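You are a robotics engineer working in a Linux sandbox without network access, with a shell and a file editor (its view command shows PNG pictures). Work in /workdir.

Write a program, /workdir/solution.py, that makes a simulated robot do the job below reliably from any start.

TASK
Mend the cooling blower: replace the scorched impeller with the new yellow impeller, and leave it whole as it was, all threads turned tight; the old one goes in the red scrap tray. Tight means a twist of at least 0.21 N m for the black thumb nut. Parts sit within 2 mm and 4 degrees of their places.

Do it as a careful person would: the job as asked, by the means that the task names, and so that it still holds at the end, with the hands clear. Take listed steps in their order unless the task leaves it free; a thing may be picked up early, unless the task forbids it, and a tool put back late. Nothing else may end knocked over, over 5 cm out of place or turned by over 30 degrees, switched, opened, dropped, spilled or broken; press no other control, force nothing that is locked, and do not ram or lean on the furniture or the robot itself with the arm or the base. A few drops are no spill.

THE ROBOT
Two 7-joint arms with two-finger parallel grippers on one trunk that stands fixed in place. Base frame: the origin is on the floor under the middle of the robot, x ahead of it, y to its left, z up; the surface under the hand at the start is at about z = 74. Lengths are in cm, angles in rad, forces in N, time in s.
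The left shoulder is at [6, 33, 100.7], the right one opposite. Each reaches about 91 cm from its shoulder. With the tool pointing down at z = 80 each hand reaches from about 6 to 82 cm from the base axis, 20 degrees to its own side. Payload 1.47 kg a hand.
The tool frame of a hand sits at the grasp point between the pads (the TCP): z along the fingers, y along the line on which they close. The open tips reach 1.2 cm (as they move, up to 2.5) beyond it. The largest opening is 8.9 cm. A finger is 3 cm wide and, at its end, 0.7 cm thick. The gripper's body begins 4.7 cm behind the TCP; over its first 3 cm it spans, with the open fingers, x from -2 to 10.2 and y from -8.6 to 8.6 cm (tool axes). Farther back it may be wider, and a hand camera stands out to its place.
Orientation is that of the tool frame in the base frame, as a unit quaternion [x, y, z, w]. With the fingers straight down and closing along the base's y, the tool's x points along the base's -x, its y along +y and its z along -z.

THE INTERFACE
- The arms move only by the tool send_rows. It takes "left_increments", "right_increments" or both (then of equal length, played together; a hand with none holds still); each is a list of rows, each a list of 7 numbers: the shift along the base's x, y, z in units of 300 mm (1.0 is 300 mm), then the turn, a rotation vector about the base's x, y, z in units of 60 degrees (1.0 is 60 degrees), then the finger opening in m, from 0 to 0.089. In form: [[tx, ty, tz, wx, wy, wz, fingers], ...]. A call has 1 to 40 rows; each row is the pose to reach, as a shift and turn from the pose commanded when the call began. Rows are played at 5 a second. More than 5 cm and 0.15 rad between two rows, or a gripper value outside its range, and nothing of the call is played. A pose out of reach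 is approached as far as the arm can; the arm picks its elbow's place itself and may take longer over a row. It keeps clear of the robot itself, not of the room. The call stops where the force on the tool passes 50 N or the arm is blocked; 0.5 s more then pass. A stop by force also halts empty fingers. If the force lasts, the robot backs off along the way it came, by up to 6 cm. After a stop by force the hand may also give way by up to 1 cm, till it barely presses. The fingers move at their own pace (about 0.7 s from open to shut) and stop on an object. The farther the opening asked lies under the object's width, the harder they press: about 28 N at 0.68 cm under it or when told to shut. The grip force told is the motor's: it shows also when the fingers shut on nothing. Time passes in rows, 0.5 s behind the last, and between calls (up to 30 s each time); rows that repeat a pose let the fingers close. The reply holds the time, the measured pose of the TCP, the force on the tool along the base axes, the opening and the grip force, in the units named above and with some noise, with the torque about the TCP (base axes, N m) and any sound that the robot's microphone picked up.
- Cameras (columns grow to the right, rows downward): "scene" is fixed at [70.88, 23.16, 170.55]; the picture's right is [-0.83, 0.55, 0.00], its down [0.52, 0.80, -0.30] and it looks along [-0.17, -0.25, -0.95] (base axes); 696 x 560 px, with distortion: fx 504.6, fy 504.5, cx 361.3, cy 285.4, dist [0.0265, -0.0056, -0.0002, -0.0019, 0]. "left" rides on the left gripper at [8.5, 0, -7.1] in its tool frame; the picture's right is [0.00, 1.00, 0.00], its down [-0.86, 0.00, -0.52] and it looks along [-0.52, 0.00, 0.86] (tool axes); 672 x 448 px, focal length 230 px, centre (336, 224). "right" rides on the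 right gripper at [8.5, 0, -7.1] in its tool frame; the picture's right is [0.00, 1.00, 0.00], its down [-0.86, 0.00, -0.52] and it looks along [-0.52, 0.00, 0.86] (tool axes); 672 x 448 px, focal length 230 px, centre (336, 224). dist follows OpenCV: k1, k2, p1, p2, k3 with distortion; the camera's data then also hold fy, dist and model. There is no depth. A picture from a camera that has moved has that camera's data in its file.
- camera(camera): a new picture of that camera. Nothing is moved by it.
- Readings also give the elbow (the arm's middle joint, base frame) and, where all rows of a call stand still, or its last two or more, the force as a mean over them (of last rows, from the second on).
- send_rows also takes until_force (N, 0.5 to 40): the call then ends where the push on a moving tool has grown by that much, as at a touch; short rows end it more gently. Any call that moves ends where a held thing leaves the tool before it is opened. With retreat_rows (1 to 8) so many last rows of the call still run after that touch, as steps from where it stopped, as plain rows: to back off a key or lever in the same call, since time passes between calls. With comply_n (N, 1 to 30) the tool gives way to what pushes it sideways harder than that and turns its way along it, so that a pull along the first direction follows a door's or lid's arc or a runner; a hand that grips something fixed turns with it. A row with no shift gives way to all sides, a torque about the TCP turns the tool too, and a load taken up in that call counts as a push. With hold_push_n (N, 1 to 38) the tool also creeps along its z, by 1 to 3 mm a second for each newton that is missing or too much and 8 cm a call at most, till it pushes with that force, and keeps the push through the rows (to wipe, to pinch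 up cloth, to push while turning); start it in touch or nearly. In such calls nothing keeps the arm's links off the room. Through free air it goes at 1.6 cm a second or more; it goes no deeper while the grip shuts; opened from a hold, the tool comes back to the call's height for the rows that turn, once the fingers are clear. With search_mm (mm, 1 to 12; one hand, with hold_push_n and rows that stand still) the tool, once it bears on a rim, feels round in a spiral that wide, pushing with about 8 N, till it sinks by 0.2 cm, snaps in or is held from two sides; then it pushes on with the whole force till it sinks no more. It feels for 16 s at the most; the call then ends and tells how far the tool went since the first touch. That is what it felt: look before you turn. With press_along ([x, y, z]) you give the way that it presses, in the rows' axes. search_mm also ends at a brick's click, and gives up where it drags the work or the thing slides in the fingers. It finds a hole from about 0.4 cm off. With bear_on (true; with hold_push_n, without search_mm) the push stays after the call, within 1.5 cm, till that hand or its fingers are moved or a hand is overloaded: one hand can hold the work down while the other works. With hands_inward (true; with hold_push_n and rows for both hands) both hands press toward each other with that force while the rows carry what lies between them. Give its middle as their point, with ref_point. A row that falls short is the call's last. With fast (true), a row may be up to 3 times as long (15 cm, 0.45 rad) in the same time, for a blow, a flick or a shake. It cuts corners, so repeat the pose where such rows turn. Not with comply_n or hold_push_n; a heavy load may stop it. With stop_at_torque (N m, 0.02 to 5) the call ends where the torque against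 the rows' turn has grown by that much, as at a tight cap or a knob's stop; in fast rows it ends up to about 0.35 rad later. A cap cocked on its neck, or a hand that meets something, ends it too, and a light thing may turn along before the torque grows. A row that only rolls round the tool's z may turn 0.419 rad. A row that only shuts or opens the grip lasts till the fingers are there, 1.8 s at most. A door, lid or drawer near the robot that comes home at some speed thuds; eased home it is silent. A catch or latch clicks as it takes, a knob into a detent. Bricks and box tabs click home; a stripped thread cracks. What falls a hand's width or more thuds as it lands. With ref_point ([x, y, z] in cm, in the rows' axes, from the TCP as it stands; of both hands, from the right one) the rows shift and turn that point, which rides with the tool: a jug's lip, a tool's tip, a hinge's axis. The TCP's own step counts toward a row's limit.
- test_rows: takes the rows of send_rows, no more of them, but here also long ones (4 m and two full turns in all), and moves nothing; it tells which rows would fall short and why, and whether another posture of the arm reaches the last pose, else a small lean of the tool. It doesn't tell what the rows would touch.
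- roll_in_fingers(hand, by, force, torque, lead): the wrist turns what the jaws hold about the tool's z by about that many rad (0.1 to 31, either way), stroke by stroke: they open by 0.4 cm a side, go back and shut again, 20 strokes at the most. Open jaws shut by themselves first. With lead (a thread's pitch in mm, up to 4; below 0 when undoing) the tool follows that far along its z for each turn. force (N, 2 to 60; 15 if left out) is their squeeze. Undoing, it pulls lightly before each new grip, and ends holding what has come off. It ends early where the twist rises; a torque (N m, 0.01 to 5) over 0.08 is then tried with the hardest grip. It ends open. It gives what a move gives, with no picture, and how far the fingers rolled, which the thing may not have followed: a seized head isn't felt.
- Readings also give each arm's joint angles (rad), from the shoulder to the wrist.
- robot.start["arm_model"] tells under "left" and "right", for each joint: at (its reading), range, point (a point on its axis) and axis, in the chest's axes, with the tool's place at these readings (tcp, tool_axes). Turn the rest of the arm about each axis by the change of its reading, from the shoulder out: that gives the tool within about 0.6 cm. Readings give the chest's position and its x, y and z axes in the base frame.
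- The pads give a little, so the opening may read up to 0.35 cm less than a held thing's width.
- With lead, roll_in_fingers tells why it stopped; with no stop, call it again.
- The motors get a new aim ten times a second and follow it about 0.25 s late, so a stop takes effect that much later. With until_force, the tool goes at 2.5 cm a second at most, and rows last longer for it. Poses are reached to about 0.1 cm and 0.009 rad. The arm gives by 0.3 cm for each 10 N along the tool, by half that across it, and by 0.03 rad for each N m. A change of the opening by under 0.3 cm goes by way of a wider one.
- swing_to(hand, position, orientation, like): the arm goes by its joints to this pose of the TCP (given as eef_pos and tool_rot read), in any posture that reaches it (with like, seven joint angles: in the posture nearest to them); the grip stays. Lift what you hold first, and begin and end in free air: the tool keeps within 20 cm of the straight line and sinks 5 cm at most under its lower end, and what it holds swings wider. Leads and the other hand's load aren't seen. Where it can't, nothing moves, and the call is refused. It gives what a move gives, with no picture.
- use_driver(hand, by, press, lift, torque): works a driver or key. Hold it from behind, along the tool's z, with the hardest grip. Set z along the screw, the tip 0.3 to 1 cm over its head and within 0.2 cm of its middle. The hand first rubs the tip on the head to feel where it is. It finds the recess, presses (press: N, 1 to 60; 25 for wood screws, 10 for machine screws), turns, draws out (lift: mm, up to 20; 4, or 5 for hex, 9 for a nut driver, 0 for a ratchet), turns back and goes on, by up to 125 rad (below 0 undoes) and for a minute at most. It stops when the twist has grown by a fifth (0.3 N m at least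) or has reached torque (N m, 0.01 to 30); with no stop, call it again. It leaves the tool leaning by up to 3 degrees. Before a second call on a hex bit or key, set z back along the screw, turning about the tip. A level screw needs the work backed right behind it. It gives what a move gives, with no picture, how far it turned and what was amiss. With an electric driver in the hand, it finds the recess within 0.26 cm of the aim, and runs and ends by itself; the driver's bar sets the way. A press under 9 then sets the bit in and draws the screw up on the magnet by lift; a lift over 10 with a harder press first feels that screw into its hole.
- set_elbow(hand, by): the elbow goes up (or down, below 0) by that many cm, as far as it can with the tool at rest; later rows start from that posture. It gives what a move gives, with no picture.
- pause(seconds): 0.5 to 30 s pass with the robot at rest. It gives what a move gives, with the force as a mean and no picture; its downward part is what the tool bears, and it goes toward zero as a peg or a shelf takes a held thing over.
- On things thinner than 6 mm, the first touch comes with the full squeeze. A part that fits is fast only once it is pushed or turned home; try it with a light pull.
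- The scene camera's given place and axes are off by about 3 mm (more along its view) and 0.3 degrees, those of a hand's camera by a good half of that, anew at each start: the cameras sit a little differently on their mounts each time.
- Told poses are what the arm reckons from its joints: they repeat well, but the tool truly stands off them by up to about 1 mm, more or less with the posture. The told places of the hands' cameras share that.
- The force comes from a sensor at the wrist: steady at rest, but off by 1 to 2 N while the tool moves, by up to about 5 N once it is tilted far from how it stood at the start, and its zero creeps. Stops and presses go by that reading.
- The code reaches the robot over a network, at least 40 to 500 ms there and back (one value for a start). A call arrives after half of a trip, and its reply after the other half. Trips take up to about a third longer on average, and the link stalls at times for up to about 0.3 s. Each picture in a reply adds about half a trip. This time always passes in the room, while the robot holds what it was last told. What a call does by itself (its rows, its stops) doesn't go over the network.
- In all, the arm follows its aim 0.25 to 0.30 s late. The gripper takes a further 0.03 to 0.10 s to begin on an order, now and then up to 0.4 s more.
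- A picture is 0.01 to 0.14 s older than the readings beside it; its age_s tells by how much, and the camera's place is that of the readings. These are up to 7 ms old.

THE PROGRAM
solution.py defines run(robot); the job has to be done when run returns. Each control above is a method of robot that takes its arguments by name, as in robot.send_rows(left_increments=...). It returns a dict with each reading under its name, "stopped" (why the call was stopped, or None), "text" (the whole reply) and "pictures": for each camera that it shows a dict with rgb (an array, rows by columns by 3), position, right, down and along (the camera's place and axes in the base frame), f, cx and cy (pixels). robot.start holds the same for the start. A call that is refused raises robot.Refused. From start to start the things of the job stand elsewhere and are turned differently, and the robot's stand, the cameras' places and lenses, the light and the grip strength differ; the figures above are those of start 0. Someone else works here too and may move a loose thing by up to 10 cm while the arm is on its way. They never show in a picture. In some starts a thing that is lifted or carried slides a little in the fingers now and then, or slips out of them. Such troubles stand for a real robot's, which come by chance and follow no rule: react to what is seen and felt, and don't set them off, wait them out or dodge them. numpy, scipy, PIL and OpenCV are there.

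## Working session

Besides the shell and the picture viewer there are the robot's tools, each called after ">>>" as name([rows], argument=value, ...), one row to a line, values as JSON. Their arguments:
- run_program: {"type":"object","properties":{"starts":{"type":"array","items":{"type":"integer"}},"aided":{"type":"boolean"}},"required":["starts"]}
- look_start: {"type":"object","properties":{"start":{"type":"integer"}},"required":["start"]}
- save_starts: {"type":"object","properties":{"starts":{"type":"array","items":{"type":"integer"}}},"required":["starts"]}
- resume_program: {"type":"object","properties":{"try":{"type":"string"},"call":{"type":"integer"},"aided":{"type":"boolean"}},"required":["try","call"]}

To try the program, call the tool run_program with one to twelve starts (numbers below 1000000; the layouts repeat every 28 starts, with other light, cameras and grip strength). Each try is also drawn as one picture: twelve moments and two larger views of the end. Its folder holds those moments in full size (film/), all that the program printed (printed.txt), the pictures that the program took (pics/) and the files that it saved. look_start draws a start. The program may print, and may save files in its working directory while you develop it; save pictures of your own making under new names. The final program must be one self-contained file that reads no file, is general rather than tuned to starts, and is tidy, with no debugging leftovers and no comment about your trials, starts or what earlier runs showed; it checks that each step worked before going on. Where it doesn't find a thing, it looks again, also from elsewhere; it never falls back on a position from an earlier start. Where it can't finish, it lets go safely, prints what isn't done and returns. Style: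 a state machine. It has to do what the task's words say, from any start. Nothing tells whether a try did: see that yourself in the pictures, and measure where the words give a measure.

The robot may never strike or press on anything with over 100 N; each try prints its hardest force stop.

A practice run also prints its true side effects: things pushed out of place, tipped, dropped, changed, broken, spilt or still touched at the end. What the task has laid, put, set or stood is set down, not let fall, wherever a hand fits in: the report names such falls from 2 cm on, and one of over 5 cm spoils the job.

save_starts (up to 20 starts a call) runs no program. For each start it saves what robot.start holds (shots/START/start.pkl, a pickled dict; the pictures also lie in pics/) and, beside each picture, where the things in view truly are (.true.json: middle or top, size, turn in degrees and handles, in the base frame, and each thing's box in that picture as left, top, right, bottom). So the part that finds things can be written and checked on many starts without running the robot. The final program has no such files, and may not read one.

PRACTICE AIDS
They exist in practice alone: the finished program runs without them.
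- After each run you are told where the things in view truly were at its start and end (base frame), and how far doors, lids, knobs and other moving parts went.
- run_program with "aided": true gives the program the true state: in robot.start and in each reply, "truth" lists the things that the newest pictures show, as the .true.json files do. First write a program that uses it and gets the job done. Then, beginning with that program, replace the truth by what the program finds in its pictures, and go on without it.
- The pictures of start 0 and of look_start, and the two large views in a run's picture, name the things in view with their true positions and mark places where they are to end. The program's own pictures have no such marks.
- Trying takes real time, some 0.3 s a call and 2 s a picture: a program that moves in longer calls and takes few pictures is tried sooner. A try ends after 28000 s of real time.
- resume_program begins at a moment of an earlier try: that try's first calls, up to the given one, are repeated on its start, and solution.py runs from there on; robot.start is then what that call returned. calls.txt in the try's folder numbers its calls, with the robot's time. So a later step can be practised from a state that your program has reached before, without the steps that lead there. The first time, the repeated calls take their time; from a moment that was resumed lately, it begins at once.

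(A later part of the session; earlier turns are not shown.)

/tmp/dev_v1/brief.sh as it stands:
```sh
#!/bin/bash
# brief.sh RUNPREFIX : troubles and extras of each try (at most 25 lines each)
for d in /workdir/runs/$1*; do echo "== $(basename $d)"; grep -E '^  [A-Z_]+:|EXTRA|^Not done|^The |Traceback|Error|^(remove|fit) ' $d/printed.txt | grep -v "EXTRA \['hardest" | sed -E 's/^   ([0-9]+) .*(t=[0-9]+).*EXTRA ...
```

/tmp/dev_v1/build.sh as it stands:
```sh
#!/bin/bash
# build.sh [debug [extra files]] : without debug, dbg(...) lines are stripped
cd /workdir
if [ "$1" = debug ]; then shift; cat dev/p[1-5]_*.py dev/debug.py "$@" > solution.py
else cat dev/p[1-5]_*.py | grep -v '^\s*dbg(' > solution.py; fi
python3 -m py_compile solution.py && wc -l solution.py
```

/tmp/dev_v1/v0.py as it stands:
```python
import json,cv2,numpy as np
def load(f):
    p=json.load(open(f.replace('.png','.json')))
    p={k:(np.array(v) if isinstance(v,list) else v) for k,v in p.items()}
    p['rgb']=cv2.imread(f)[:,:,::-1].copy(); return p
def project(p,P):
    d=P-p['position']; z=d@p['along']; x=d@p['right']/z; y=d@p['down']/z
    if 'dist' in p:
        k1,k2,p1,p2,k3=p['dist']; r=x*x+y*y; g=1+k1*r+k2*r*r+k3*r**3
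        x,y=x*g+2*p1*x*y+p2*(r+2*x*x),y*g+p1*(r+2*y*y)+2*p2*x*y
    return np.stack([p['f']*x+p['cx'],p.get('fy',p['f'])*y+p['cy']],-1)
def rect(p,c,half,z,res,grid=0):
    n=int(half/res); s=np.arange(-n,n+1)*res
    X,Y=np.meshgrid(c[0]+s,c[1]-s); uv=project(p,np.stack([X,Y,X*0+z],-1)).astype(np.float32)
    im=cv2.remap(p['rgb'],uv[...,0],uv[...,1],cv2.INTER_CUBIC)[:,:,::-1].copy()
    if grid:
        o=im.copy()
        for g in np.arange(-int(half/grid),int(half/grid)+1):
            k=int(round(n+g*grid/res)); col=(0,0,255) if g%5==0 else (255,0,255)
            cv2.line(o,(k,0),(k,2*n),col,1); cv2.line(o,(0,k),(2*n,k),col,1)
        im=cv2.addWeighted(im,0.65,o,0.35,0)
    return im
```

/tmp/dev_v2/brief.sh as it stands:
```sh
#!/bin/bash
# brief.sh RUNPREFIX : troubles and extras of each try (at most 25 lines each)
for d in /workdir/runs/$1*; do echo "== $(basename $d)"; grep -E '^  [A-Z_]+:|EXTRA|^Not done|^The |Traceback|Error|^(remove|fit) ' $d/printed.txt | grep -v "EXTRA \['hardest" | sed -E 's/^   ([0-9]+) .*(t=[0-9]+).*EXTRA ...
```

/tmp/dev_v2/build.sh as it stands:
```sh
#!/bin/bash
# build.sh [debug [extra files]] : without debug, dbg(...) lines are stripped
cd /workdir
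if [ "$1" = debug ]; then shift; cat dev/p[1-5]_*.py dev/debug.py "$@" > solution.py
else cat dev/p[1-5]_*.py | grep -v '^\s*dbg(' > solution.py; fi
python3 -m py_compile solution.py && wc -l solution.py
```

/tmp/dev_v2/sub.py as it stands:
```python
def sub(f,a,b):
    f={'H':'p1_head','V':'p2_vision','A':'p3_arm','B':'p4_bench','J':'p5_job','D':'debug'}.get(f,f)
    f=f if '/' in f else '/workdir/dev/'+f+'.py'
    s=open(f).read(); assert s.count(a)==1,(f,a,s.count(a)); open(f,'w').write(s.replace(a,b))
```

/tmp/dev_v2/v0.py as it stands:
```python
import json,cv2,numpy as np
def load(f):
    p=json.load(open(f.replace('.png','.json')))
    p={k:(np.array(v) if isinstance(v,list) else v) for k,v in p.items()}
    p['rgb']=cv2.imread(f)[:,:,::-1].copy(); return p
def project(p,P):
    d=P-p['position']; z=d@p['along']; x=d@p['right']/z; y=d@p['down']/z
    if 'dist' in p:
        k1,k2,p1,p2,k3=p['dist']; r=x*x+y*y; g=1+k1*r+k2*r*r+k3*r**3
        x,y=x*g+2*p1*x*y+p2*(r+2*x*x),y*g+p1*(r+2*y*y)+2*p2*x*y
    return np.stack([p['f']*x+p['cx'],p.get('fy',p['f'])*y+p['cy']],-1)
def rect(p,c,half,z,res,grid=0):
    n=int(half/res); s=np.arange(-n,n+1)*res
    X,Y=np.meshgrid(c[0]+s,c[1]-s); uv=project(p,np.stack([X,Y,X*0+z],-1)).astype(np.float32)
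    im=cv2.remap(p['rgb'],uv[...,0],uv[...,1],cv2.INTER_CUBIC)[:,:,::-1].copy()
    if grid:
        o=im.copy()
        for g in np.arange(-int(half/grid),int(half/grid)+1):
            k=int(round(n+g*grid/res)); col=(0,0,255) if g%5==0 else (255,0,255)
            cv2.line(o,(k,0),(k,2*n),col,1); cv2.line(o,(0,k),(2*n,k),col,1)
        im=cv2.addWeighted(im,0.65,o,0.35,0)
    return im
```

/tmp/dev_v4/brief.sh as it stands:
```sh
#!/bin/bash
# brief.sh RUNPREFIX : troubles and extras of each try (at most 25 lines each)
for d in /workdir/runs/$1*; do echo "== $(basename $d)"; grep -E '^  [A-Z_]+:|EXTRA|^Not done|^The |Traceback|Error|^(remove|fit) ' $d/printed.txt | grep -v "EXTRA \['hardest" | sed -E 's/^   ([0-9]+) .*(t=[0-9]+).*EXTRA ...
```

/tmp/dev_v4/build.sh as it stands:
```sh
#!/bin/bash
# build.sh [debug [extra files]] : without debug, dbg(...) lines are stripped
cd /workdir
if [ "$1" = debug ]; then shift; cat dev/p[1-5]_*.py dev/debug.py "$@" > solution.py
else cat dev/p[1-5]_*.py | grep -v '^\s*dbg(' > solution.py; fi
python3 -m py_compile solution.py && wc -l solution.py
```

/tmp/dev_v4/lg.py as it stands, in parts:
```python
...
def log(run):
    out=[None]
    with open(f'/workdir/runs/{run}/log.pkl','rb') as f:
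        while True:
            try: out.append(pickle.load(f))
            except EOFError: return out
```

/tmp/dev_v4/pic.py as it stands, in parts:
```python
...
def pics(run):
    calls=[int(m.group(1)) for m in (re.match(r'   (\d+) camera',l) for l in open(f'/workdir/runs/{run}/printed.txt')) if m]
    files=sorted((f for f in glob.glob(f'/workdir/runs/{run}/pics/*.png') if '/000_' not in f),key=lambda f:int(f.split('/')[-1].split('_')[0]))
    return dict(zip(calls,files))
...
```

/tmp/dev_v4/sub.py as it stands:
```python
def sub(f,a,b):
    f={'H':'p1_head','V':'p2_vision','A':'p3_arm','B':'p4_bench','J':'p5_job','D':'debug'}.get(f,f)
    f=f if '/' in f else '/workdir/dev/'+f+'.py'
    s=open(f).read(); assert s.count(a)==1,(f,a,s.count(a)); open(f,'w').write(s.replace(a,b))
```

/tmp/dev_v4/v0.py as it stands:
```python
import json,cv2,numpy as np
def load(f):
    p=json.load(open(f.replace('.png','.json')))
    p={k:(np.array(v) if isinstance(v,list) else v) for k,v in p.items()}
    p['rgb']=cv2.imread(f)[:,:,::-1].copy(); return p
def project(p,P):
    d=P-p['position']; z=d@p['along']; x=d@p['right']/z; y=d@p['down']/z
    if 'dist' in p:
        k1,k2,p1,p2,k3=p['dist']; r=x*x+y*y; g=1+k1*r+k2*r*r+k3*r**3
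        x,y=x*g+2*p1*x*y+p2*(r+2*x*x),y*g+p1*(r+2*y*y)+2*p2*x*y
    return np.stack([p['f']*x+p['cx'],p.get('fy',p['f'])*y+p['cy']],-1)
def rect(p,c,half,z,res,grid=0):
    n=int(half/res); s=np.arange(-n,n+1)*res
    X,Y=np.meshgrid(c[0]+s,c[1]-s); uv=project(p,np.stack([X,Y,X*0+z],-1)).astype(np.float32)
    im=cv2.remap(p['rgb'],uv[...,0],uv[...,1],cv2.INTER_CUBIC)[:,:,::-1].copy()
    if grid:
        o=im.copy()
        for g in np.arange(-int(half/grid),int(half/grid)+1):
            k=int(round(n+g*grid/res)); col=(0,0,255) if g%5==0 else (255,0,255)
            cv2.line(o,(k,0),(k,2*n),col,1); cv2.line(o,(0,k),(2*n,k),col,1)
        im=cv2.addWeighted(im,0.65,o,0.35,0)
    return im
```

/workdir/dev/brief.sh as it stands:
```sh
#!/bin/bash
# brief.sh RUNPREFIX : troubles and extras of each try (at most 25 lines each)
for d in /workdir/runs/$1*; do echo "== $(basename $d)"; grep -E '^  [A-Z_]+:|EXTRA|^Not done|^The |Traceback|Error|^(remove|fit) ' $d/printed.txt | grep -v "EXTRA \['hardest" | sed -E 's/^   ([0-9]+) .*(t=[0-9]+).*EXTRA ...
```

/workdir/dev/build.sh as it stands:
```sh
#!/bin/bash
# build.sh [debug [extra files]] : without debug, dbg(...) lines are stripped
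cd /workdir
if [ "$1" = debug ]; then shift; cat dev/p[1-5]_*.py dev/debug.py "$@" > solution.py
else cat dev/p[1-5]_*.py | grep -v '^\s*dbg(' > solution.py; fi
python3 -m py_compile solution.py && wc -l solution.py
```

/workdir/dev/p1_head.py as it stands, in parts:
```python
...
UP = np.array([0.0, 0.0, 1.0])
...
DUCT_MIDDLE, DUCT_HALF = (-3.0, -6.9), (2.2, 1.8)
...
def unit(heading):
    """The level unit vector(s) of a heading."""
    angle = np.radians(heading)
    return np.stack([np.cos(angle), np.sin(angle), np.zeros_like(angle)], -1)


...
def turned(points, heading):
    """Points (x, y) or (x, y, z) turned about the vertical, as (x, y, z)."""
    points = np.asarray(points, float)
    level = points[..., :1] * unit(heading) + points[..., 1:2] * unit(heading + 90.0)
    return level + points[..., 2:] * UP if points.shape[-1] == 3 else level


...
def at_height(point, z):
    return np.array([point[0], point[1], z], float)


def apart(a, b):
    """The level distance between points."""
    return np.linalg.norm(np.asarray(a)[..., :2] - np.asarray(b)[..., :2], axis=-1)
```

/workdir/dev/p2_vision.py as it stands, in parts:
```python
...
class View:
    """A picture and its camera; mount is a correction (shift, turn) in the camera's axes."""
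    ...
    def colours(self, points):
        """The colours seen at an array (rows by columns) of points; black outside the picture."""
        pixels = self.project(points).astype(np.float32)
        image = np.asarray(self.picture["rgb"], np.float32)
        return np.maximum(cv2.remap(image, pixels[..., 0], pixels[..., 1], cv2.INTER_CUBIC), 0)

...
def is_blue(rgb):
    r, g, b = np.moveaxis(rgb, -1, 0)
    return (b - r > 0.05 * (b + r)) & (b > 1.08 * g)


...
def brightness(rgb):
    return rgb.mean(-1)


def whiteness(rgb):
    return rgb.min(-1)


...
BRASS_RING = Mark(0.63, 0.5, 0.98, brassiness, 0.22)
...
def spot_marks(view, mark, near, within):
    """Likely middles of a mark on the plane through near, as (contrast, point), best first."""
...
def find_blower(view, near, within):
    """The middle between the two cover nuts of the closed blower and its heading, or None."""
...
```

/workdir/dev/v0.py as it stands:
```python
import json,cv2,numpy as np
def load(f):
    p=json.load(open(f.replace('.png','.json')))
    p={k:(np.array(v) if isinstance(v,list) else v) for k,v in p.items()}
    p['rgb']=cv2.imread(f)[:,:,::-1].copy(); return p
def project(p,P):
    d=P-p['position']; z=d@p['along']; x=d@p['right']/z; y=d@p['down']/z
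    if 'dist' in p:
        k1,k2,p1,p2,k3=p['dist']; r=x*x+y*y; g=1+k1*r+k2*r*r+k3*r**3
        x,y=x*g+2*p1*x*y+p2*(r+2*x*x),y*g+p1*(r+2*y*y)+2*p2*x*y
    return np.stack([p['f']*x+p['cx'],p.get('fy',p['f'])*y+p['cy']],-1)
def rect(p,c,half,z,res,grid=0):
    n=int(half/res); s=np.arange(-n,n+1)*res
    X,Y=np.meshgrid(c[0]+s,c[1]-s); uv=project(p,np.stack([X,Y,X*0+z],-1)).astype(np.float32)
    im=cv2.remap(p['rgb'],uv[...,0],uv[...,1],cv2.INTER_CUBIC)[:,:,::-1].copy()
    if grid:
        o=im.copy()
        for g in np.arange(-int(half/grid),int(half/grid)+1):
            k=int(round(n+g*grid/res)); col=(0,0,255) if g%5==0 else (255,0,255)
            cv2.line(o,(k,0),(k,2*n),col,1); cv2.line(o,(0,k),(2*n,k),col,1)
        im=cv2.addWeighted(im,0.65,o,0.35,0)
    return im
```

>>> save_starts(starts=[120,121,122,123,124,125,126,127,128,129,130,131,132,133,134,135,136,137,138,139])

```text
shots/120: start.pkl, pics/000_scene.true.json, pics/000_right.true.json, pics/000_left.true.json
shots/121: start.pkl, pics/000_scene.true.json, pics/000_right.true.json, pics/000_left.true.json
shots/122: start.pkl, pics/000_scene.true.json, pics/000_right.true.json, pics/000_left.true.json
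shots/123: start.pkl, pics/000_scene.true.json, pics/000_right.true.json, pics/000_left.true.json
shots/124: start.pkl, pics/000_scene.true.json, pics/000_right.true.json, pics/000_left.true.json
shots/125: start.pkl, pics/000_scene.true.json, pics/000_right.true.json, pics/000_left.true.json
shots/126: start.pkl, pics/000_scene.true.json, pics/000_right.true.json, pics/000_left.true.json
shots/127: start.pkl, pics/000_scene.true.json, pics/000_right.true.json, pics/000_left.true.json
shots/128: start.pkl, pics/000_scene.true.json, pics/000_right.true.json, pics/000_left.true.json
shots/129: start.pkl, pics/000_scene.true.json, pics/000_right.true.json, pics/000_left.true.json
shots/130: start.pkl, pics/000_scene.true.json, pics/000_right.true.json, pics/000_left.true.json
shots/131: start.pkl, pics/000_scene.true.json, pics/000_right.true.json, pics/000_left.true.json
shots/132: start.pkl, pics/000_scene.true.json, pics/000_right.true.json, pics/000_left.true.json
shots/133: start.pkl, pics/000_scene.true.json, pics/000_right.true.json, pics/000_left.true.json
shots/134: start.pkl, pics/000_scene.true.json, pics/000_right.true.json, pics/000_left.true.json
shots/135: start.pkl, pics/000_scene.true.json, pics/000_right.true.json, pics/000_left.true.json
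shots/136: start.pkl, pics/000_scene.true.json, pics/000_right.true.json, pics/000_left.true.json
shots/137: start.pkl, pics/000_scene.true.json, pics/000_right.true.json, pics/000_left.true.json
shots/138: start.pkl, pics/000_scene.true.json, pics/000_right.true.json, pics/000_left.true.json
shots/139: start.pkl, pics/000_scene.true.json, pics/000_right.true.json, pics/000_left.true.json
```

>>> save_starts(starts=[140,141,142,143,144,145,146,147,148,149,150,151,152,153,154,155,156,157,158,159])

```text
shots/140: start.pkl, pics/000_scene.true.json, pics/000_right.true.json, pics/000_left.true.json
shots/141: start.pkl, pics/000_scene.true.json, pics/000_right.true.json, pics/000_left.true.json
shots/142: start.pkl, pics/000_scene.true.json, pics/000_right.true.json, pics/000_left.true.json
shots/143: start.pkl, pics/000_scene.true.json, pics/000_right.true.json, pics/000_left.true.json
shots/144: start.pkl, pics/000_scene.true.json, pics/000_right.true.json, pics/000_left.true.json
shots/145: start.pkl, pics/000_scene.true.json, pics/000_right.true.json, pics/000_left.true.json
shots/146: start.pkl, pics/000_scene.true.json, pics/000_right.true.json, pics/000_left.true.json
shots/147: start.pkl, pics/000_scene.true.json, pics/000_right.true.json, pics/000_left.true.json
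shots/148: start.pkl, pics/000_scene.true.json, pics/000_right.true.json, pics/000_left.true.json
shots/149: start.pkl, pics/000_scene.true.json, pics/000_right.true.json, pics/000_left.true.json
shots/150: start.pkl, pics/000_scene.true.json, pics/000_right.true.json, pics/000_left.true.json
shots/151: start.pkl, pics/000_scene.true.json, pics/000_right.true.json, pics/000_left.true.json
shots/152: start.pkl, pics/000_scene.true.json, pics/000_right.true.json, pics/000_left.true.json
shots/153: start.pkl, pics/000_scene.true.json, pics/000_right.true.json, pics/000_left.true.json
shots/154: start.pkl, pics/000_scene.true.json, pics/000_right.true.json, pics/000_left.true.json
shots/155: start.pkl, pics/000_scene.true.json, pics/000_right.true.json, pics/000_left.true.json
shots/156: start.pkl, pics/000_scene.true.json, pics/000_right.true.json, pics/000_left.true.json
shots/157: start.pkl, pics/000_scene.true.json, pics/000_right.true.json, pics/000_left.true.json
shots/158: start.pkl, pics/000_scene.true.json, pics/000_right.true.json, pics/000_left.true.json
shots/159: start.pkl, pics/000_scene.true.json, pics/000_right.true.json, pics/000_left.true.json
```

>>> save_starts(starts=[160,161,162,163,164,165,166,167,168,169,170,171,172,173,174,175,176,177,178,179])

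```text
shots/160: start.pkl, pics/000_scene.true.json, pics/000_right.true.json, pics/000_left.true.json
shots/161: start.pkl, pics/000_scene.true.json, pics/000_right.true.json, pics/000_left.true.json
shots/162: start.pkl, pics/000_scene.true.json, pics/000_right.true.json, pics/000_left.true.json
shots/163: start.pkl, pics/000_scene.true.json, pics/000_right.true.json, pics/000_left.true.json
shots/164: start.pkl, pics/000_scene.true.json, pics/000_right.true.json, pics/000_left.true.json
shots/165: start.pkl, pics/000_scene.true.json, pics/000_right.true.json, pics/000_left.true.json
shots/166: start.pkl, pics/000_scene.true.json, pics/000_right.true.json, pics/000_left.true.json
shots/167: start.pkl, pics/000_scene.true.json, pics/000_right.true.json, pics/000_left.true.json
shots/168: start.pkl, pics/000_scene.true.json, pics/000_right.true.json, pics/000_left.true.json
shots/169: start.pkl, pics/000_scene.true.json, pics/000_right.true.json, pics/000_left.true.json
shots/170: start.pkl, pics/000_scene.true.json, pics/000_right.true.json, pics/000_left.true.json
shots/171: start.pkl, pics/000_scene.true.json, pics/000_right.true.json, pics/000_left.true.json
shots/172: start.pkl, pics/000_scene.true.json, pics/000_right.true.json, pics/000_left.true.json
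shots/173: start.pkl, pics/000_scene.true.json, pics/000_right.true.json, pics/000_left.true.json
shots/174: start.pkl, pics/000_scene.true.json, pics/000_right.true.json, pics/000_left.true.json
shots/175: start.pkl, pics/000_scene.true.json, pics/000_right.true.json, pics/000_left.true.json
shots/176: start.pkl, pics/000_scene.true.json, pics/000_right.true.json, pics/000_left.true.json
shots/177: start.pkl, pics/000_scene.true.json, pics/000_right.true.json, pics/000_left.true.json
shots/178: start.pkl, pics/000_scene.true.json, pics/000_right.true.json, pics/000_left.true.json
shots/179: start.pkl, pics/000_scene.true.json, pics/000_right.true.json, pics/000_left.true.json
```

>>> save_starts(starts=[180,181,182,183,184,185,186,187,188,189,190,191,192,193,194,195,196,197,198,199])

```text
shots/180: start.pkl, pics/000_scene.true.json, pics/000_right.true.json, pics/000_left.true.json
shots/181: start.pkl, pics/000_scene.true.json, pics/000_right.true.json, pics/000_left.true.json
shots/182: start.pkl, pics/000_scene.true.json, pics/000_right.true.json, pics/000_left.true.json
shots/183: start.pkl, pics/000_scene.true.json, pics/000_right.true.json, pics/000_left.true.json
shots/184: start.pkl, pics/000_scene.true.json, pics/000_right.true.json, pics/000_left.true.json
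shots/185: start.pkl, pics/000_scene.true.json, pics/000_right.true.json, pics/000_left.true.json
shots/186: start.pkl, pics/000_scene.true.json, pics/000_right.true.json, pics/000_left.true.json
shots/187: start.pkl, pics/000_scene.true.json, pics/000_right.true.json, pics/000_left.true.json
shots/188: start.pkl, pics/000_scene.true.json, pics/000_right.true.json, pics/000_left.true.json
shots/189: start.pkl, pics/000_scene.true.json, pics/000_right.true.json, pics/000_left.true.json
shots/190: start.pkl, pics/000_scene.true.json, pics/000_right.true.json, pics/000_left.true.json
shots/191: start.pkl, pics/000_scene.true.json, pics/000_right.true.json, pics/000_left.true.json
shots/192: start.pkl, pics/000_scene.true.json, pics/000_right.true.json, pics/000_left.true.json
shots/193: start.pkl, pics/000_scene.true.json, pics/000_right.true.json, pics/000_left.true.json
shots/194: start.pkl, pics/000_scene.true.json, pics/000_right.true.json, pics/000_left.true.json
shots/195: start.pkl, pics/000_scene.true.json, pics/000_right.true.json, pics/000_left.true.json
shots/196: start.pkl, pics/000_scene.true.json, pics/000_right.true.json, pics/000_left.true.json
shots/197: start.pkl, pics/000_scene.true.json, pics/000_right.true.json, pics/000_left.true.json
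shots/198: start.pkl, pics/000_scene.true.json, pics/000_right.true.json, pics/000_left.true.json
shots/199: start.pkl, pics/000_scene.true.json, pics/000_right.true.json, pics/000_left.true.json
```

```bash
cd /workdir; cat > /tmp/t8.py <<'E'
import sys,json; sys.path.insert(0,'/tmp')
from t4 import *
rows=[]
for s in list(range(28))+list(range(100,200)):
    st=pickle.load(open(f'shots/{s}/start.pkl','rb'))
    T=json.load(open(f'shots/{s}/pics/000_scene.true.json')); T=T if isinstance(T,list) else T.get('things',T)
    T={t['name']:t for c in ('scene','left','right') for t in (lambda x:x if isinstance(x,list) else x['things'])(json.load(open(f'shots/{s}/pics/000_{c}.true.json')))}
    row=[s]
    for c in ('right','left','scene'):
        im=np.asarray(st['pictures'][c]['rgb'],np.float32)
        patch=im[425:445,250:420] if c!='scene' else im
        m=patch.reshape(-1,3).mean(0)
        g=im.mean(-1); noise=1.48*np.median(np.abs(g-cv2.GaussianBlur(g,(0,0),1.5)))
        gy=cv2.GaussianBlur(g,(9,1),3)[380:430,300:380]; sharp=np.abs(np.diff(gy,axis=0)).max(0).mean()/np.ptp(gy,axis=0).mean()
        row+=[m.mean(),m[0]/m[2],2*m[1]/(m[0]+m[2]),noise,sharp]
    rows.append(row)
R=np.array(rows); np.save('/tmp/light.npy',R)
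for k,c in enumerate(('right','left','scene')):
    for i,n in enumerate(('bright','r/b','green','noise','sharp')):
        v=R[:,1+5*k+i]; o=np.argsort(v)
        print(c,n,np.percentile(v,[0,5,50,95,100]).round(2),'low',R[o[:5],0].astype(int),'high',R[o[::-1][:5],0].astype(int))
E
python3 /tmp/t8.py
```

```text
right bright [ 70.91  79.04  97.36 124.3  145.95] low [121  22 166 116 195] high [150 191 130 163 110]
right r/b [0.9  0.95 1.08 1.2  1.26] low [136 142 172 182 119] high [  6 174 186  27 198]
right green [0.94 0.95 0.97 0.99 1.01] low [128 122 135 125  27] high [172 191 136 144 155]
right noise [0.84 0.91 1.58 2.6  2.84] low [141 164 149 100  15] high [138   5 192 157 155]
right sharp [0.34 0.38 0.59 0.82 0.97] low [159 177 125 126 140] high [139 162 151 144  12]
left bright [ 59.93  76.41  97.3  116.24 126.72] low [188 164 166 121 195] high [191  24   5 171 192]
left r/b [0.92 0.98 1.08 1.18 1.27] low [187 101 105 188 186] high [164 176 153 104  26]
left green [0.93 0.94 0.96 0.99 1.  ] low [181 182 134 165 130] high [174 167  19 150 197]
left noise [0.91 0.99 1.44 2.66 2.83] low [107 109 191 175 186] high [ 23  13 119 195 141]
left sharp [0.35 0.41 0.63 0.9  0.96] low [182 157 159 187 189] high [  2 156 131 137 192]
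scene bright [ 55.29  95.38 119.48 142.3  215.31] low [182 114  18 107 122] high [151 101   1 153 130]
scene r/b [0.89 0.96 1.06 1.19 1.23] low [154 193 106 119  10] high [104 146 145 107 126]
scene green [0.99 1.   1.03 1.05 1.08] low [111 181 128 139 142] high [198 147  26   3 174]
scene noise [0.87 0.94 1.47 2.51 2.75] low [118 198 114 174  14] high [112 156   8 180 111]
scene sharp [0.07 0.17 0.27 0.5  0.71] low [181 142 122  25 172] high [189 178 164 155  20]
```

```bash
cd /workdir && cat > /tmp/t9.py <<'E'
import sys,json; sys.path.insert(0,'/tmp')
from t4 import *
bad=[];none=[]
for s in list(range(28))+list(range(100,200)):
    st=pickle.load(open(f'shots/{s}/start.pkl','rb'))
    T={t['name']:t for c in ('scene','left','right') for t in (lambda x:x if isinstance(x,list) else x['things'])(json.load(open(f'shots/{s}/pics/000_{c}.true.json')))}
    f=find_blower(View(st['pictures']['scene']),np.array([61,0,83.3]),35.)
    c=T.get('blower cover'); c=c and (c.get('centre') or c.get('middle'))
    if f is None: none.append(s)
    elif c and (apart(f[0],c)>1.5 or abs(f[1])>6): bad.append((s,f,c))
print('none',len(none),none); print('bad',bad)
E
python3 /tmp/t9.py; dev/build.sh debug
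```

```text
none 1 [151]
bad [(6, (array([61.5, -3.1, 83.3]), 180.0), [61.5, -3.0, 82.9]), (107, (array([56.95, -8.4 , 83.3 ]), 180.0), [56.5, -8.0, 82.9]), (119, (array([56.35, -7.7 , 83.3 ]), 180.0), [56.5, -8.0, 82.9]), (120, (array([62.2 , -7.85, 83.3 ]), 179.5724274931666), [61.5, -8.1, 82.9]), (131, (array([61.3, -3.3, 83.3]), 180.0), [61.5, -3.1, 82.9]), (136, (array([ 56.75, -12.7 ,  83.3 ]), 180.0), [56.5, -13.1, 82.9]), (141, (array([62.  , -2.65, 83.3 ]), 179.5724274931666), [61.5, -3.0, 82.9]), (145, (array([ 61.5 , -12.85,  83.3 ]), -179.57871509583143), [61.5, -13.0, 82.9]), (158, (array([61.8 , -8.35, 83.3 ]), 179.57871509583143), [61.5, -8.0, 82.9]), (176, (array([61.9, -7.1, 83.3]), 180.0), [61.5, -8.0, 82.9]), (193, (array([61.45, -8.7 , 83.3 ]), 180.0), [61.5, -8.0, 82.9])]
1594 solution.py
```

>>> run_program(starts=[121,150,191,136,174,128,138,159,177,125,130,166], aided=true)

```text
start 121: the program ran to its end; ended at 996 s after 581 calls; force stops 0; side effects: none; picture: runs/020_start121/film.png
truly, at the start (base frame, cm): yellow impeller middle [77.5, -3.5, 75.6], turned -12.0 degrees; blower cover middle [61.5, -3.1, 82.9], turned 180.0 degrees; black thumb nut middle [61.5, -3.0, 82.9], turned 180.0 degrees; black thumb nut middle [68.3, -3.0, 82.5], turned 180.0 degrees; black thumb nut middle [54.7, -3.0, 82.5], turned 180.0 degrees; scorched impeller middle [61.5, -3.0, 80.6], turned 180.0 degrees; scrap tray top [43.8, -1.5, 74.4], turned 180.0 degrees; red scrap tray middle [43.8, -1.5, 75.8], turned 180.0 degrees; leaflet middle [65.1, -26.1, 87.3], turned -179.0 degrees
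truly, at the end (base frame, cm): yellow impeller middle [61.5, -3.0, 80.6], turned -6.0 degrees; blower cover middle [61.5, -3.1, 82.9], turned 180.0 degrees; black thumb nut middle [61.5, -3.0, 82.9], turned 24.0 degrees; black thumb nut middle [68.3, -3.0, 82.5], turned -32.0 degrees; black thumb nut middle [54.7, -3.0, 82.5], turned 26.0 degrees; scorched impeller middle [43.8, -1.2, 76.0], turned -169.0 degrees; scrap tray top [43.8, -1.5, 74.4], turned 180.0 degrees; leaflet middle [65.1, -26.1, 87.3], turned -179.0 degrees; red scrap tray middle [43.8, -1.5, 75.8], turned 180.0 degrees

start 150: the program ran to its end; ended at 1103 s after 603 calls; force stops 0; side effects: none; picture: runs/020_start150/film.png
truly, at the start (base frame, cm): yellow impeller middle [82.2, 7.2, 75.6], turned 15.0 degrees; blower cover middle [61.5, -3.0, 82.9], turned 180.0 degrees; black thumb nut middle [61.5, -3.0, 82.9], turned -180.0 degrees; black thumb nut middle [68.3, -3.0, 82.5], turned -180.0 degrees; black thumb nut middle [54.7, -3.0, 82.5], turned -180.0 degrees; scorched impeller middle [61.5, -3.0, 80.6], turned -180.0 degrees; scrap tray top [43.8, -1.5, 74.4], turned 180.0 degrees; leaflet middle [57.9, -25.4, 87.3], turned -173.0 degrees; red scrap tray middle [43.8, -1.5, 75.8], turned 180.0 degrees
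truly, at the end (base frame, cm): yellow impeller middle [61.5, -3.0, 80.6], turned 9.0 degrees; blower cover middle [61.5, -3.1, 82.9], turned 180.0 degrees; black thumb nut middle [61.5, -3.0, 82.9], turned 31.0 degrees; black thumb nut middle [68.3, -3.0, 82.5], turned -53.0 degrees; black thumb nut middle [54.7, -3.0, 82.5], turned 31.0 degrees; scorched impeller middle [43.8, -1.3, 76.0], turned -169.0 degrees; scrap tray top [43.8, -1.5, 74.4], turned -180.0 degrees; leaflet middle [57.9, -25.4, 87.3], turned -173.0 degrees; red scrap tray middle [43.8, -1.5, 75.8], turned -180.0 degrees

start 191: the program ran to its end; ended at 1134 s after 613 calls; force stops 0; side effects: none; picture: runs/020_start191/film.png
truly, at the start (base frame, cm): yellow impeller middle [68.8, -9.9, 75.6], turned -3.0 degrees; blower cover middle [56.5, -8.0, 82.9], turned 180.0 degrees; black thumb nut middle [56.5, -8.0, 82.9], turned -180.0 degrees; black thumb nut middle [63.3, -8.0, 82.5], turned -180.0 degrees; black thumb nut middle [49.7, -8.0, 82.5], turned -180.0 degrees; scorched impeller middle [56.5, -8.0, 80.6], turned -180.0 degrees; scrap tray top [38.8, -6.5, 74.4], turned 180.0 degrees; leaflet middle [54.5, -30.8, 87.3], turned 177.0 degrees; red scrap tray middle [38.8, -6.5, 75.8], turned 180.0 degrees
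truly, at the end (base frame, cm): yellow impeller middle [56.5, -8.0, 80.6], turned 3.0 degrees; blower cover middle [56.5, -8.1, 82.9], turned 180.0 degrees; black thumb nut middle [56.5, -8.0, 82.9], turned 28.0 degrees; black thumb nut middle [63.3, -8.0, 82.5], turned 55.0 degrees; black thumb nut middle [49.7, -8.0, 82.5], turned 155.0 degrees; scorched impeller middle [38.8, -6.2, 76.0], turned -168.0 degrees; scrap tray top [38.8, -6.5, 74.4], turned 180.0 degrees; leaflet middle [54.5, -30.8, 87.3], turned 177.0 degrees; red scrap tray middle [38.8, -6.5, 75.8], turned 180.0 degrees

start 136: the program ran to its end; ended at 1033 s after 587 calls; force stops 0; side effects: none; picture: runs/020_start136/film.png
truly, at the start (base frame, cm): yellow impeller middle [78.1, -2.5, 75.6], turned 77.0 degrees; blower cover middle [56.5, -13.1, 82.9], turned 180.0 degrees; black thumb nut middle [56.5, -13.0, 82.9], turned 180.0 degrees; black thumb nut middle [63.3, -13.0, 82.5], turned 180.0 degrees; black thumb nut middle [49.7, -13.0, 82.5], turned 180.0 degrees; scrap tray top [38.8, -11.5, 74.4], turned 180.0 degrees; leaflet middle [60.1, -33.6, 87.3], turned -171.0 degrees; red scrap tray middle [38.8, -11.5, 75.8], turned 180.0 degrees
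truly, at the end (base frame, cm): yellow impeller middle [56.5, -13.0, 80.6], turned 76.0 degrees; blower cover middle [56.5, -13.0, 82.9], turned 180.0 degrees; black thumb nut middle [56.5, -13.0, 82.9], turned 65.0 degrees; black thumb nut middle [63.3, -13.0, 82.5], turned 62.0 degrees; black thumb nut middle [49.7, -13.0, 82.5], turned 46.0 degrees; scorched impeller middle [38.9, -11.2, 76.0], turned -168.0 degrees; scrap tray top [38.8, -11.5, 74.4], turned 180.0 degrees; leaflet middle [60.1, -33.6, 87.3], turned -171.0 degrees; red scrap tray middle [38.8, -11.5, 75.8], turned 180.0 degrees

start 174: the program ran to its end; ended at 954 s after 572 calls; force stops 0; side effects: none; picture: runs/020_start174/film.png
truly, at the start (base frame, cm): yellow impeller middle [77.6, -2.5, 75.6], turned -164.0 degrees; blower cover middle [61.5, -3.0, 82.9], turned 180.0 degrees; black thumb nut middle [61.5, -3.0, 82.9], turned -180.0 degrees; black thumb nut middle [68.3, -3.0, 82.5], turned -180.0 degrees; black thumb nut middle [54.7, -3.0, 82.5], turned -180.0 degrees; scorched impeller middle [61.5, -3.0, 80.6], turned -180.0 degrees; scrap tray top [43.8, -1.5, 74.4], turned 180.0 degrees; leaflet middle [65.0, -27.8, 87.3], turned 177.0 degrees; red scrap tray middle [43.8, -1.5, 75.8], turned 180.0 degrees
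truly, at the end (base frame, cm): yellow impeller middle [61.5, -3.0, 80.6], turned -159.0 degrees; blower cover middle [61.5, -3.1, 82.9], turned 180.0 degrees; black thumb nut middle [61.5, -3.0, 82.9], turned -46.0 degrees; black thumb nut middle [68.3, -3.0, 82.5], turned 10.0 degrees; black thumb nut middle [54.7, -3.0, 82.5], turned 29.0 degrees; scorched impeller middle [43.9, -1.3, 76.0], turned -169.0 degrees; scrap tray top [43.8, -1.5, 74.4], turned -180.0 degrees; leaflet middle [65.0, -27.8, 87.3], turned 177.0 degrees; red scrap tray middle [43.8, -1.5, 75.8], turned -180.0 degrees

start 128: the program ran to its end; ended at 1091 s after 579 calls; force stops 0; side effects: none; picture: runs/020_start128/film.png
truly, at the start (base frame, cm): yellow impeller middle [76.6, -7.6, 75.6], turned 138.0 degrees; blower cover middle [61.5, -8.0, 82.9], turned 180.0 degrees; black thumb nut middle [61.5, -8.0, 82.9], turned -180.0 degrees; black thumb nut middle [68.3, -8.0, 82.5], turned -180.0 degrees; black thumb nut middle [54.7, -8.0, 82.5], turned -180.0 degrees; scorched impeller middle [61.5, -8.0, 80.6], turned -180.0 degrees; scrap tray top [43.8, -6.5, 74.4], turned 180.0 degrees; leaflet middle [60.4, -33.7, 87.3], turned 170.0 degrees; red scrap tray middle [43.8, -6.5, 75.8], turned 180.0 degrees
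truly, at the end (base frame, cm): yellow impeller middle [61.5, -8.0, 80.6], turned 143.0 degrees; blower cover middle [61.5, -8.1, 82.9], turned -180.0 degrees; black thumb nut middle [61.5, -8.0, 82.9], turned -49.0 degrees; black thumb nut middle [68.3, -8.0, 82.5], turned 18.0 degrees; black thumb nut middle [54.7, -8.0, 82.5], turned 19.0 degrees; scorched impeller middle [44.0, -6.3, 76.0], turned -169.0 degrees; scrap tray top [43.8, -6.5, 74.4], turned 180.0 degrees; leaflet middle [60.4, -33.7, 87.3], turned 170.0 degrees; red scrap tray middle [43.8, -6.5, 75.8], turned 180.0 degrees

start 138: the program ran to its end; ended at 1048 s after 599 calls; force stops 0; side effects: none; picture: runs/020_start138/film.png
truly, at the start (base frame, cm): yellow impeller middle [80.2, -16.9, 75.6], turned -32.0 degrees; blower cover middle [61.5, -13.1, 82.9], turned 180.0 degrees; black thumb nut middle [61.5, -13.0, 82.9], turned 180.0 degrees; black thumb nut middle [68.3, -13.0, 82.5], turned 180.0 degrees; black thumb nut middle [54.7, -13.0, 82.5], turned 180.0 degrees; scorched impeller middle [61.5, -13.0, 80.6], turned 180.0 degrees; scrap tray top [43.8, -11.5, 74.4], turned 180.0 degrees; leaflet middle [58.5, -38.4, 87.3], turned -169.0 degrees; red scrap tray middle [43.8, -11.5, 75.8], turned 180.0 degrees
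truly, at the end (base frame, cm): yellow impeller middle [61.5, -13.0, 80.6], turned -24.0 degrees; blower cover middle [61.6, -13.0, 82.9], turned 180.0 degrees; black thumb nut middle [61.5, -13.0, 82.9], turned 27.0 degrees; black thumb nut middle [68.3, -13.0, 82.5], turned 40.0 degrees; black thumb nut middle [54.7, -13.0, 82.5], turned 91.0 degrees; scorched impeller middle [43.9, -11.4, 76.0], turned -170.0 degrees; scrap tray top [43.8, -11.5, 74.4], turned 180.0 degrees; leaflet middle [58.5, -38.4, 87.3], turned -169.0 degrees; red scrap tray middle [43.8, -11.5, 75.8], turned 180.0 degrees

start 159: the program ran to its end; ended at 1101 s after 583 calls; force stops 0; side effects: none; picture: runs/020_start159/film.png
truly, at the start (base frame, cm): yellow impeller middle [74.2, 2.9, 75.6], turned 18.0 degrees; blower cover middle [61.5, -3.0, 82.9], turned 180.0 degrees; black thumb nut middle [61.5, -3.0, 82.9], turned -180.0 degrees; black thumb nut middle [68.3, -3.0, 82.5], turned -180.0 degrees; black thumb nut middle [54.7, -3.0, 82.5], turned -180.0 degrees; scorched impeller middle [61.5, -3.0, 80.6], turned -180.0 degrees; scrap tray top [43.8, -1.5, 74.4], turned 180.0 degrees; leaflet middle [56.1, -28.7, 87.3], turned 177.0 degrees; red scrap tray middle [43.8, -1.5, 75.8], turned 180.0 degrees
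truly, at the end (base frame, cm): yellow impeller middle [61.5, -3.0, 80.6], turned 18.0 degrees; blower cover middle [61.4, -3.0, 82.9], turned 180.0 degrees; black thumb nut middle [61.5, -3.0, 82.9], turned -49.0 degrees; black thumb nut middle [68.3, -3.0, 82.5], turned 14.0 degrees; black thumb nut middle [54.7, -3.0, 82.5], turned 99.0 degrees; scorched impeller middle [43.6, -1.3, 76.0], turned -169.0 degrees; scrap tray top [43.8, -1.5, 74.4], turned 180.0 degrees; leaflet middle [56.1, -28.7, 87.3], turned 177.0 degrees; red scrap tray middle [43.8, -1.5, 75.8], turned 180.0 degrees

start 177: the program ran to its end; ended at 1075 s after 617 calls; force stops 0; side effects: none; picture: runs/020_start177/film.png
truly, at the start (base frame, cm): yellow impeller middle [77.5, -3.5, 75.6], turned -12.0 degrees; blower cover middle [61.5, -3.0, 82.9], turned 180.0 degrees; black thumb nut middle [61.5, -3.0, 82.9], turned -180.0 degrees; black thumb nut middle [68.3, -3.0, 82.5], turned -180.0 degrees; black thumb nut middle [54.7, -3.0, 82.5], turned -180.0 degrees; scorched impeller middle [61.5, -3.0, 80.6], turned -180.0 degrees; scrap tray top [43.8, -1.5, 74.4], turned 180.0 degrees; leaflet middle [65.1, -26.0, 87.3], turned -179.0 degrees; red scrap tray middle [43.8, -1.5, 75.8], turned 180.0 degrees
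truly, at the end (base frame, cm): yellow impeller middle [61.5, -3.0, 80.6], turned -5.0 degrees; blower cover middle [61.5, -3.1, 82.9], turned 180.0 degrees; black thumb nut middle [61.5, -3.0, 82.9], turned 29.0 degrees; black thumb nut middle [68.3, -3.0, 82.5], turned -11.0 degrees; black thumb nut middle [54.7, -3.0, 82.5], turned 24.0 degrees; scorched impeller middle [43.7, -1.3, 76.0], turned -168.0 degrees; scrap tray top [43.8, -1.5, 74.4], turned 180.0 degrees; leaflet middle [65.1, -26.0, 87.3], turned -179.0 degrees; red scrap tray middle [43.8, -1.5, 75.8], turned 180.0 degrees

start 125: the program ran to its end; ended at 1419 s after 728 calls; force stops 0; side effects: none; picture: runs/020_start125/film.png
truly, at the start (base frame, cm): yellow impeller middle [62.2, 4.1, 75.6], turned 57.0 degrees; blower cover middle [66.5, -8.0, 82.9], turned 180.0 degrees; black thumb nut middle [66.5, -8.0, 82.9], turned -180.0 degrees; black thumb nut middle [73.3, -8.0, 82.5], turned -180.0 degrees; black thumb nut middle [59.7, -8.0, 82.5], turned -180.0 degrees; scorched impeller middle [66.5, -8.0, 80.6], turned -180.0 degrees; scrap tray top [50.1, -7.1, 74.4], turned -180.0 degrees; leaflet middle [63.3, -25.7, 87.3], turned 180.0 degrees; red scrap tray middle [50.1, -7.1, 75.8], turned -180.0 degrees
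truly, at the end (base frame, cm): yellow impeller middle [66.5, -8.0, 80.6], turned 46.0 degrees; blower cover middle [66.5, -8.0, 82.9], turned 180.0 degrees; black thumb nut middle [66.5, -8.0, 82.9], turned 24.0 degrees; black thumb nut middle [73.3, -8.0, 82.5], turned -159.0 degrees; black thumb nut middle [59.7, -8.0, 82.5], turned 42.0 degrees; scorched impeller middle [50.1, -7.1, 76.0], turned -172.0 degrees; scrap tray top [50.1, -7.1, 74.4], turned -179.0 degrees; leaflet middle [63.3, -25.7, 87.3], turned 180.0 degrees; red scrap tray middle [50.1, -7.1, 75.8], turned -179.0 degrees

start 130: the program ran to its end; ended at 1073 s after 585 calls; force stops 0; side effects: none; picture: runs/020_start130/film.png
truly, at the start (base frame, cm): yellow impeller middle [77.0, -0.7, 75.6], turned -5.0 degrees; blower cover middle [61.5, -8.1, 82.9], turned 180.0 degrees; black thumb nut middle [61.5, -8.0, 82.9], turned 180.0 degrees; black thumb nut middle [68.3, -8.0, 82.5], turned 180.0 degrees; black thumb nut middle [54.7, -8.0, 82.5], turned 180.0 degrees; scorched impeller middle [61.5, -8.0, 80.6], turned 180.0 degrees; scrap tray top [43.8, -6.5, 74.4], turned 180.0 degrees; red scrap tray middle [43.8, -6.5, 75.8], turned 180.0 degrees; leaflet middle [63.6, -35.0, 87.3], turned -167.0 degrees
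truly, at the end (base frame, cm): yellow impeller middle [61.5, -8.0, 80.6], turned -5.0 degrees; blower cover middle [61.5, -8.0, 82.9], turned 180.0 degrees; black thumb nut middle [61.5, -8.0, 82.9], turned -48.0 degrees; black thumb nut middle [68.3, -8.0, 82.5], turned 16.0 degrees; black thumb nut middle [54.7, -8.0, 82.5], turned 92.0 degrees; scorched impeller middle [43.9, -6.3, 76.0], turned -169.0 degrees; scrap tray top [43.8, -6.5, 74.4], turned 180.0 degrees; leaflet middle [63.6, -35.0, 87.3], turned -167.0 degrees; red scrap tray middle [43.8, -6.5, 75.8], turned 180.0 degrees

start 166: the program ran to its end; ended at 954 s after 576 calls; force stops 0; side effects: none; picture: runs/020_start166/film.png
truly, at the start (base frame, cm): yellow impeller middle [80.2, -16.9, 75.6], turned -32.0 degrees; blower cover middle [61.5, -13.1, 82.9], turned 180.0 degrees; black thumb nut middle [61.5, -13.0, 82.9], turned 180.0 degrees; black thumb nut middle [68.3, -13.0, 82.5], turned 180.0 degrees; black thumb nut middle [54.7, -13.0, 82.5], turned 180.0 degrees; scorched impeller middle [61.5, -13.0, 80.6], turned 180.0 degrees; scrap tray top [43.8, -11.5, 74.4], turned 180.0 degrees; leaflet middle [58.5, -38.4, 87.3], turned -169.0 degrees; red scrap tray middle [43.8, -11.5, 75.8], turned 180.0 degrees
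truly, at the end (base frame, cm): yellow impeller middle [61.5, -13.0, 80.6], turned -24.0 degrees; blower cover middle [61.6, -13.1, 82.9], turned -180.0 degrees; black thumb nut middle [61.5, -13.0, 82.9], turned 33.0 degrees; black thumb nut middle [68.3, -13.0, 82.5], turned 44.0 degrees; black thumb nut middle [54.7, -13.0, 82.5], turned 93.0 degrees; scorched impeller middle [43.7, -11.3, 76.0], turned -170.0 degrees; scrap tray top [43.8, -11.5, 74.4], turned 180.0 degrees; leaflet middle [58.5, -38.4, 87.3], turned -169.0 degrees; red scrap tray middle [43.8, -11.5, 75.8], turned 180.0 degrees
```

```bash
cd /workdir; rm -rf /tmp/dev_v6; cp -r dev /tmp/dev_v6; dev/brief.sh 020 14; grep -h "tight at" runs/020_*/printed.txt | sort | uniq -c
```

```text
== 020_start121
The blower is mended.
== 020_start125
The blower is mended.
== 020_start128
The blower is mended.
== 020_start130
The blower is mended.
== 020_start136
The blower is mended.
== 020_start138
The blower is mended.
== 020_start150
The blower is mended.
== 020_start159
The blower is mended.
== 020_start166
 [fit the yellow impeller]
  293 t=505 ['the right tool went since the first touch: [-0.09, -0.06, 0.0]']
The blower is mended.
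== 020_start174
The blower is mended.
== 020_start177
The blower is mended.
== 020_start191
 [fit the near cover nut]
  SET_ASIDE: the near cover nut has slid in the fingers
The blower is mended.
      7   tight at 0.28 N m
     29   tight at 0.35 N m
```

```bash
cd /workdir && python3 - <<'E'
import sys; sys.path.insert(0,'dev')
from sub import sub
sub('V','''def is_blue(rgb):
    r, g, b = np.moveaxis(rgb, -1, 0)
    return (b - r > 0.05 * (b + r)) & (b > 1.08 * g)


''','')
sub('V','''def brassiness(rgb):''','''def blueness(rgb):
    r, g, b = np.moveaxis(rgb, -1, 0)
    return (b - r) / (b + r + 1e-6) * (b > 1.08 * g)


def brassiness(rgb):''')
sub('V','''> 0.9 or contrast_a + contrast_b <= best:''','''> 0.9:''')
sub('V','''            duct = view.colours(plate + turned([on_duct], heading))
''','''            duct = np.median(blueness(view.colours(plate + turned([on_duct], heading)) / cover))
''')
sub('V','''            if is_blue(duct / cover).mean() > 0.5 and whiteness(cover) > 1.5 * np.median(brightness(nuts)):
                best, found = contrast_a + contrast_b, (middle, heading)
''','''            score = contrast_a + contrast_b + duct
            if score > best and duct > 0.07 and whiteness(cover) > 1.5 * np.median(brightness(nuts)):
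                best, found = score, (middle, heading)
''')
E
dev/build.sh debug; python3 /tmp/t9.py; cat > /tmp/t6.py <<'E'
import sys; sys.path.insert(0,'/tmp')
from t4 import *
import glob
on_cover = [[-4.2, 0], [4.2, 0], [0, 4.3], [0, -4.3], [-3.5, -3.8], [3, 2.6], [-3, 2.6], [3, -2.6]]
on_duct = np.array(DUCT_MIDDLE) + [[0, 0], [1, 1], [1, -1], [-1, 1], [-1, -1]]
for d in sorted(glob.glob('runs/020_start*')):
    r=d.split('/')[1]
    P=pics(r); L=log(r); k=sorted(P)[1]
    v=View(load(P[k])); T={t['name']:t for t in L[k][2]['truth']}; m=at_height(T['blower cover']['centre'],83.3)
    rings=spot_marks(v,BRASS_RING,m,25)
    c=[max([round(a,2) for i,(a,p) in enumerate(rings) if apart(p,m+[e*6.8,0,0])<1],default=None) for e in (-1,1)]
    plate=m-1.5*UP; cover=np.median(v.colours(plate+turned([on_cover],0))[0],0)+1
    nuts=v.colours(np.array([m-[6.8,0,0],m+[6.8,0,0]])[:,None]+unit(np.arange(0,360,45.)))
    print(r,round(find_blower(v,m,25)[1],1),c,[round(float(np.median(blueness(v.colours(plate+turned([on_duct],h))/cover))),2) for h in (0,180)],'nut %.2f'%(whiteness(cover)/np.median(brightness(nuts))))
E
python3 /tmp/t6.py; for r in 014_start29 014_start33; do grep -v "^ *$" runs/$r/printed.txt | cut -c1-150 | grep -B6 -A5 "it slipped" | sed -E 's/ T=\[[^]]*\]//'; done
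```

```text
1595 solution.py
none 1 [151]
bad [(6, (array([61.5, -3.1, 83.3]), 180.0), [61.5, -3.0, 82.9]), (141, (array([62.  , -2.65, 83.3 ]), 179.5724274931666), [61.5, -3.0, 82.9]), (193, (array([61.45, -8.7 , 83.3 ]), 180.0), [61.5, -8.0, 82.9])]
020_start121 -0.4 [0.96, 0.63] [0.23, 0.0] nut 2.12
020_start125 0.0 [0.81, 0.49] [0.22, 0.0] nut 2.13
020_start128 0.0 [0.97, 0.56] [0.23, 0.0] nut 2.20
020_start130 -0.4 [1.01, 0.53] [0.23, 0.0] nut 2.38
020_start136 -0.4 [1.04, 0.7] [0.24, 0.0] nut 2.13
020_start138 0.0 [0.89, 0.61] [0.23, 0.0] nut 2.04
020_start150 0.0 [0.97, 0.29] [0.19, 0.0] nut 2.10
020_start159 0.0 [0.84, 0.58] [0.23, 0.0] nut 2.01
020_start166 0.0 [0.85, 0.48] [0.23, 0.0] nut 2.22
020_start174 0.0 [0.93, 0.57] [0.24, 0.0] nut 2.06
020_start177 0.0 [0.78, 0.63] [0.24, 0.0] nut 2.23
020_start191 0.0 [0.85, 0.4] [0.22, 0.0] nut 2.09
   152 r 2 t=274 p=[68.25, -2.94, 86.47] h=130.7 F=[-0.2, 0.4, -0.6] w=2.81 g=26.8 j3=0.6 {'until_force': 15.0}  
   153 r 2 t=276 p=[68.23, -2.93, 88.35] h=130.7 F=[0.0, 0.5, -0.7] w=2.81 g=27.4 j3=0.6   
   154 r 12 t=279 p=[37.55, 10.47, 88.29] h=133.8 F=[0.0, -0.1, -0.7] w=2.81 g=27.1 j3=0.8   
   155 r set_elbow t=280 p=[37.45, 10.56, 88.3] h=133.9 F=[-0.1, 0.4, -0.7] w=2.81 g=27.6 j3=0.7 {'hand': 'right', 'by': 15}  
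   156 r 2 t=281 p=[37.5, 10.55, 88.32] h=133.8 F=[-0.1, 0.1, -0.3] w=2.81 g=27.6 j3=0.7   
   157 r 14 t=285 p=[37.45, 10.5, 81.72] h=134.3 F=[-0.1, 0.1, -0.3] w=0.0 g=20.3 j3=0.6 {'until_force': 8.0} STOP stopped in 
  SET_ASIDE: it slipped out of the fingers
   158 r 5 t=286 p=[37.44, 10.48, 88.2] h=134.3 F=[0.0, 0.2, -0.2] w=0.0 g=20.2 j3=0.7   
   159 r 12 t=290 p=[33.49, 4.93, 89.19] h=54.0 F=[-0.1, 0.0, -0.2] w=0.0 g=20.2 j3=0.6   
   160 camera right
      truth black thumb nut (37.4, 10.6, 74.7) -34.0 0
   161 r 3 t=291 p=[28.32, 8.84, 89.37] h=61.9 F=[0.1, 0.2, 0.0] w=8.87 g=0.1 j3=0.7   
   239 r 1 t=411 p=[61.45, -13.08, 86.34] h=124.2 F=[-0.6, -1.1, 0.2] w=2.76 g=27.7 j3=0.6   
   240 r 2 t=412 p=[61.44, -13.05, 86.81] h=124.2 F=[-0.4, -1.1, 0.2] w=2.76 g=27.3 j3=0.6 {'until_force': 15.0}  
   241 r 1 t=413 p=[61.39, -13.07, 87.68] h=124.2 F=[-0.7, -1.2, 0.1] w=2.76 g=27.1 j3=0.6   
   242 r set_elbow t=414 p=[61.44, -13.04, 87.67] h=124.2 F=[-0.8, -1.3, 0.4] w=2.76 g=27.1 j3=0.5 {'hand': 'right', 'by': 15}  
   243 r 2 t=415 p=[61.43, -13.04, 87.67] h=124.2 F=[-0.8, -1.2, 0.2] w=2.76 g=27.4 j3=0.5   
   244 r 6 t=418 p=[72.64, -24.26, 87.73] h=87.5 F=[-0.5, -1.2, 0.6] w=0.0 g=22.9 j3=0.3  STOP stopped in row 6 (right hand): the
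  SET_ASIDE: it slipped out of the fingers
   245 r 12 t=421 p=[65.87, -25.09, 89.29] h=7.3 F=[-0.6, -0.9, 0.6] w=8.88 g=0.0 j3=0.1   
   246 camera right
      truth black thumb nut (71.9, -23.4, 74.7) -50.0 0
      truth scorched impeller (61.5, -13.0, 80.6) -180.0 0
   247 r 3 t=422 p=[64.17, -18.36, 89.32] h=14.4 F=[-0.3, -1.4, 0.3] w=8.88 g=0.1 j3=0.1   
```

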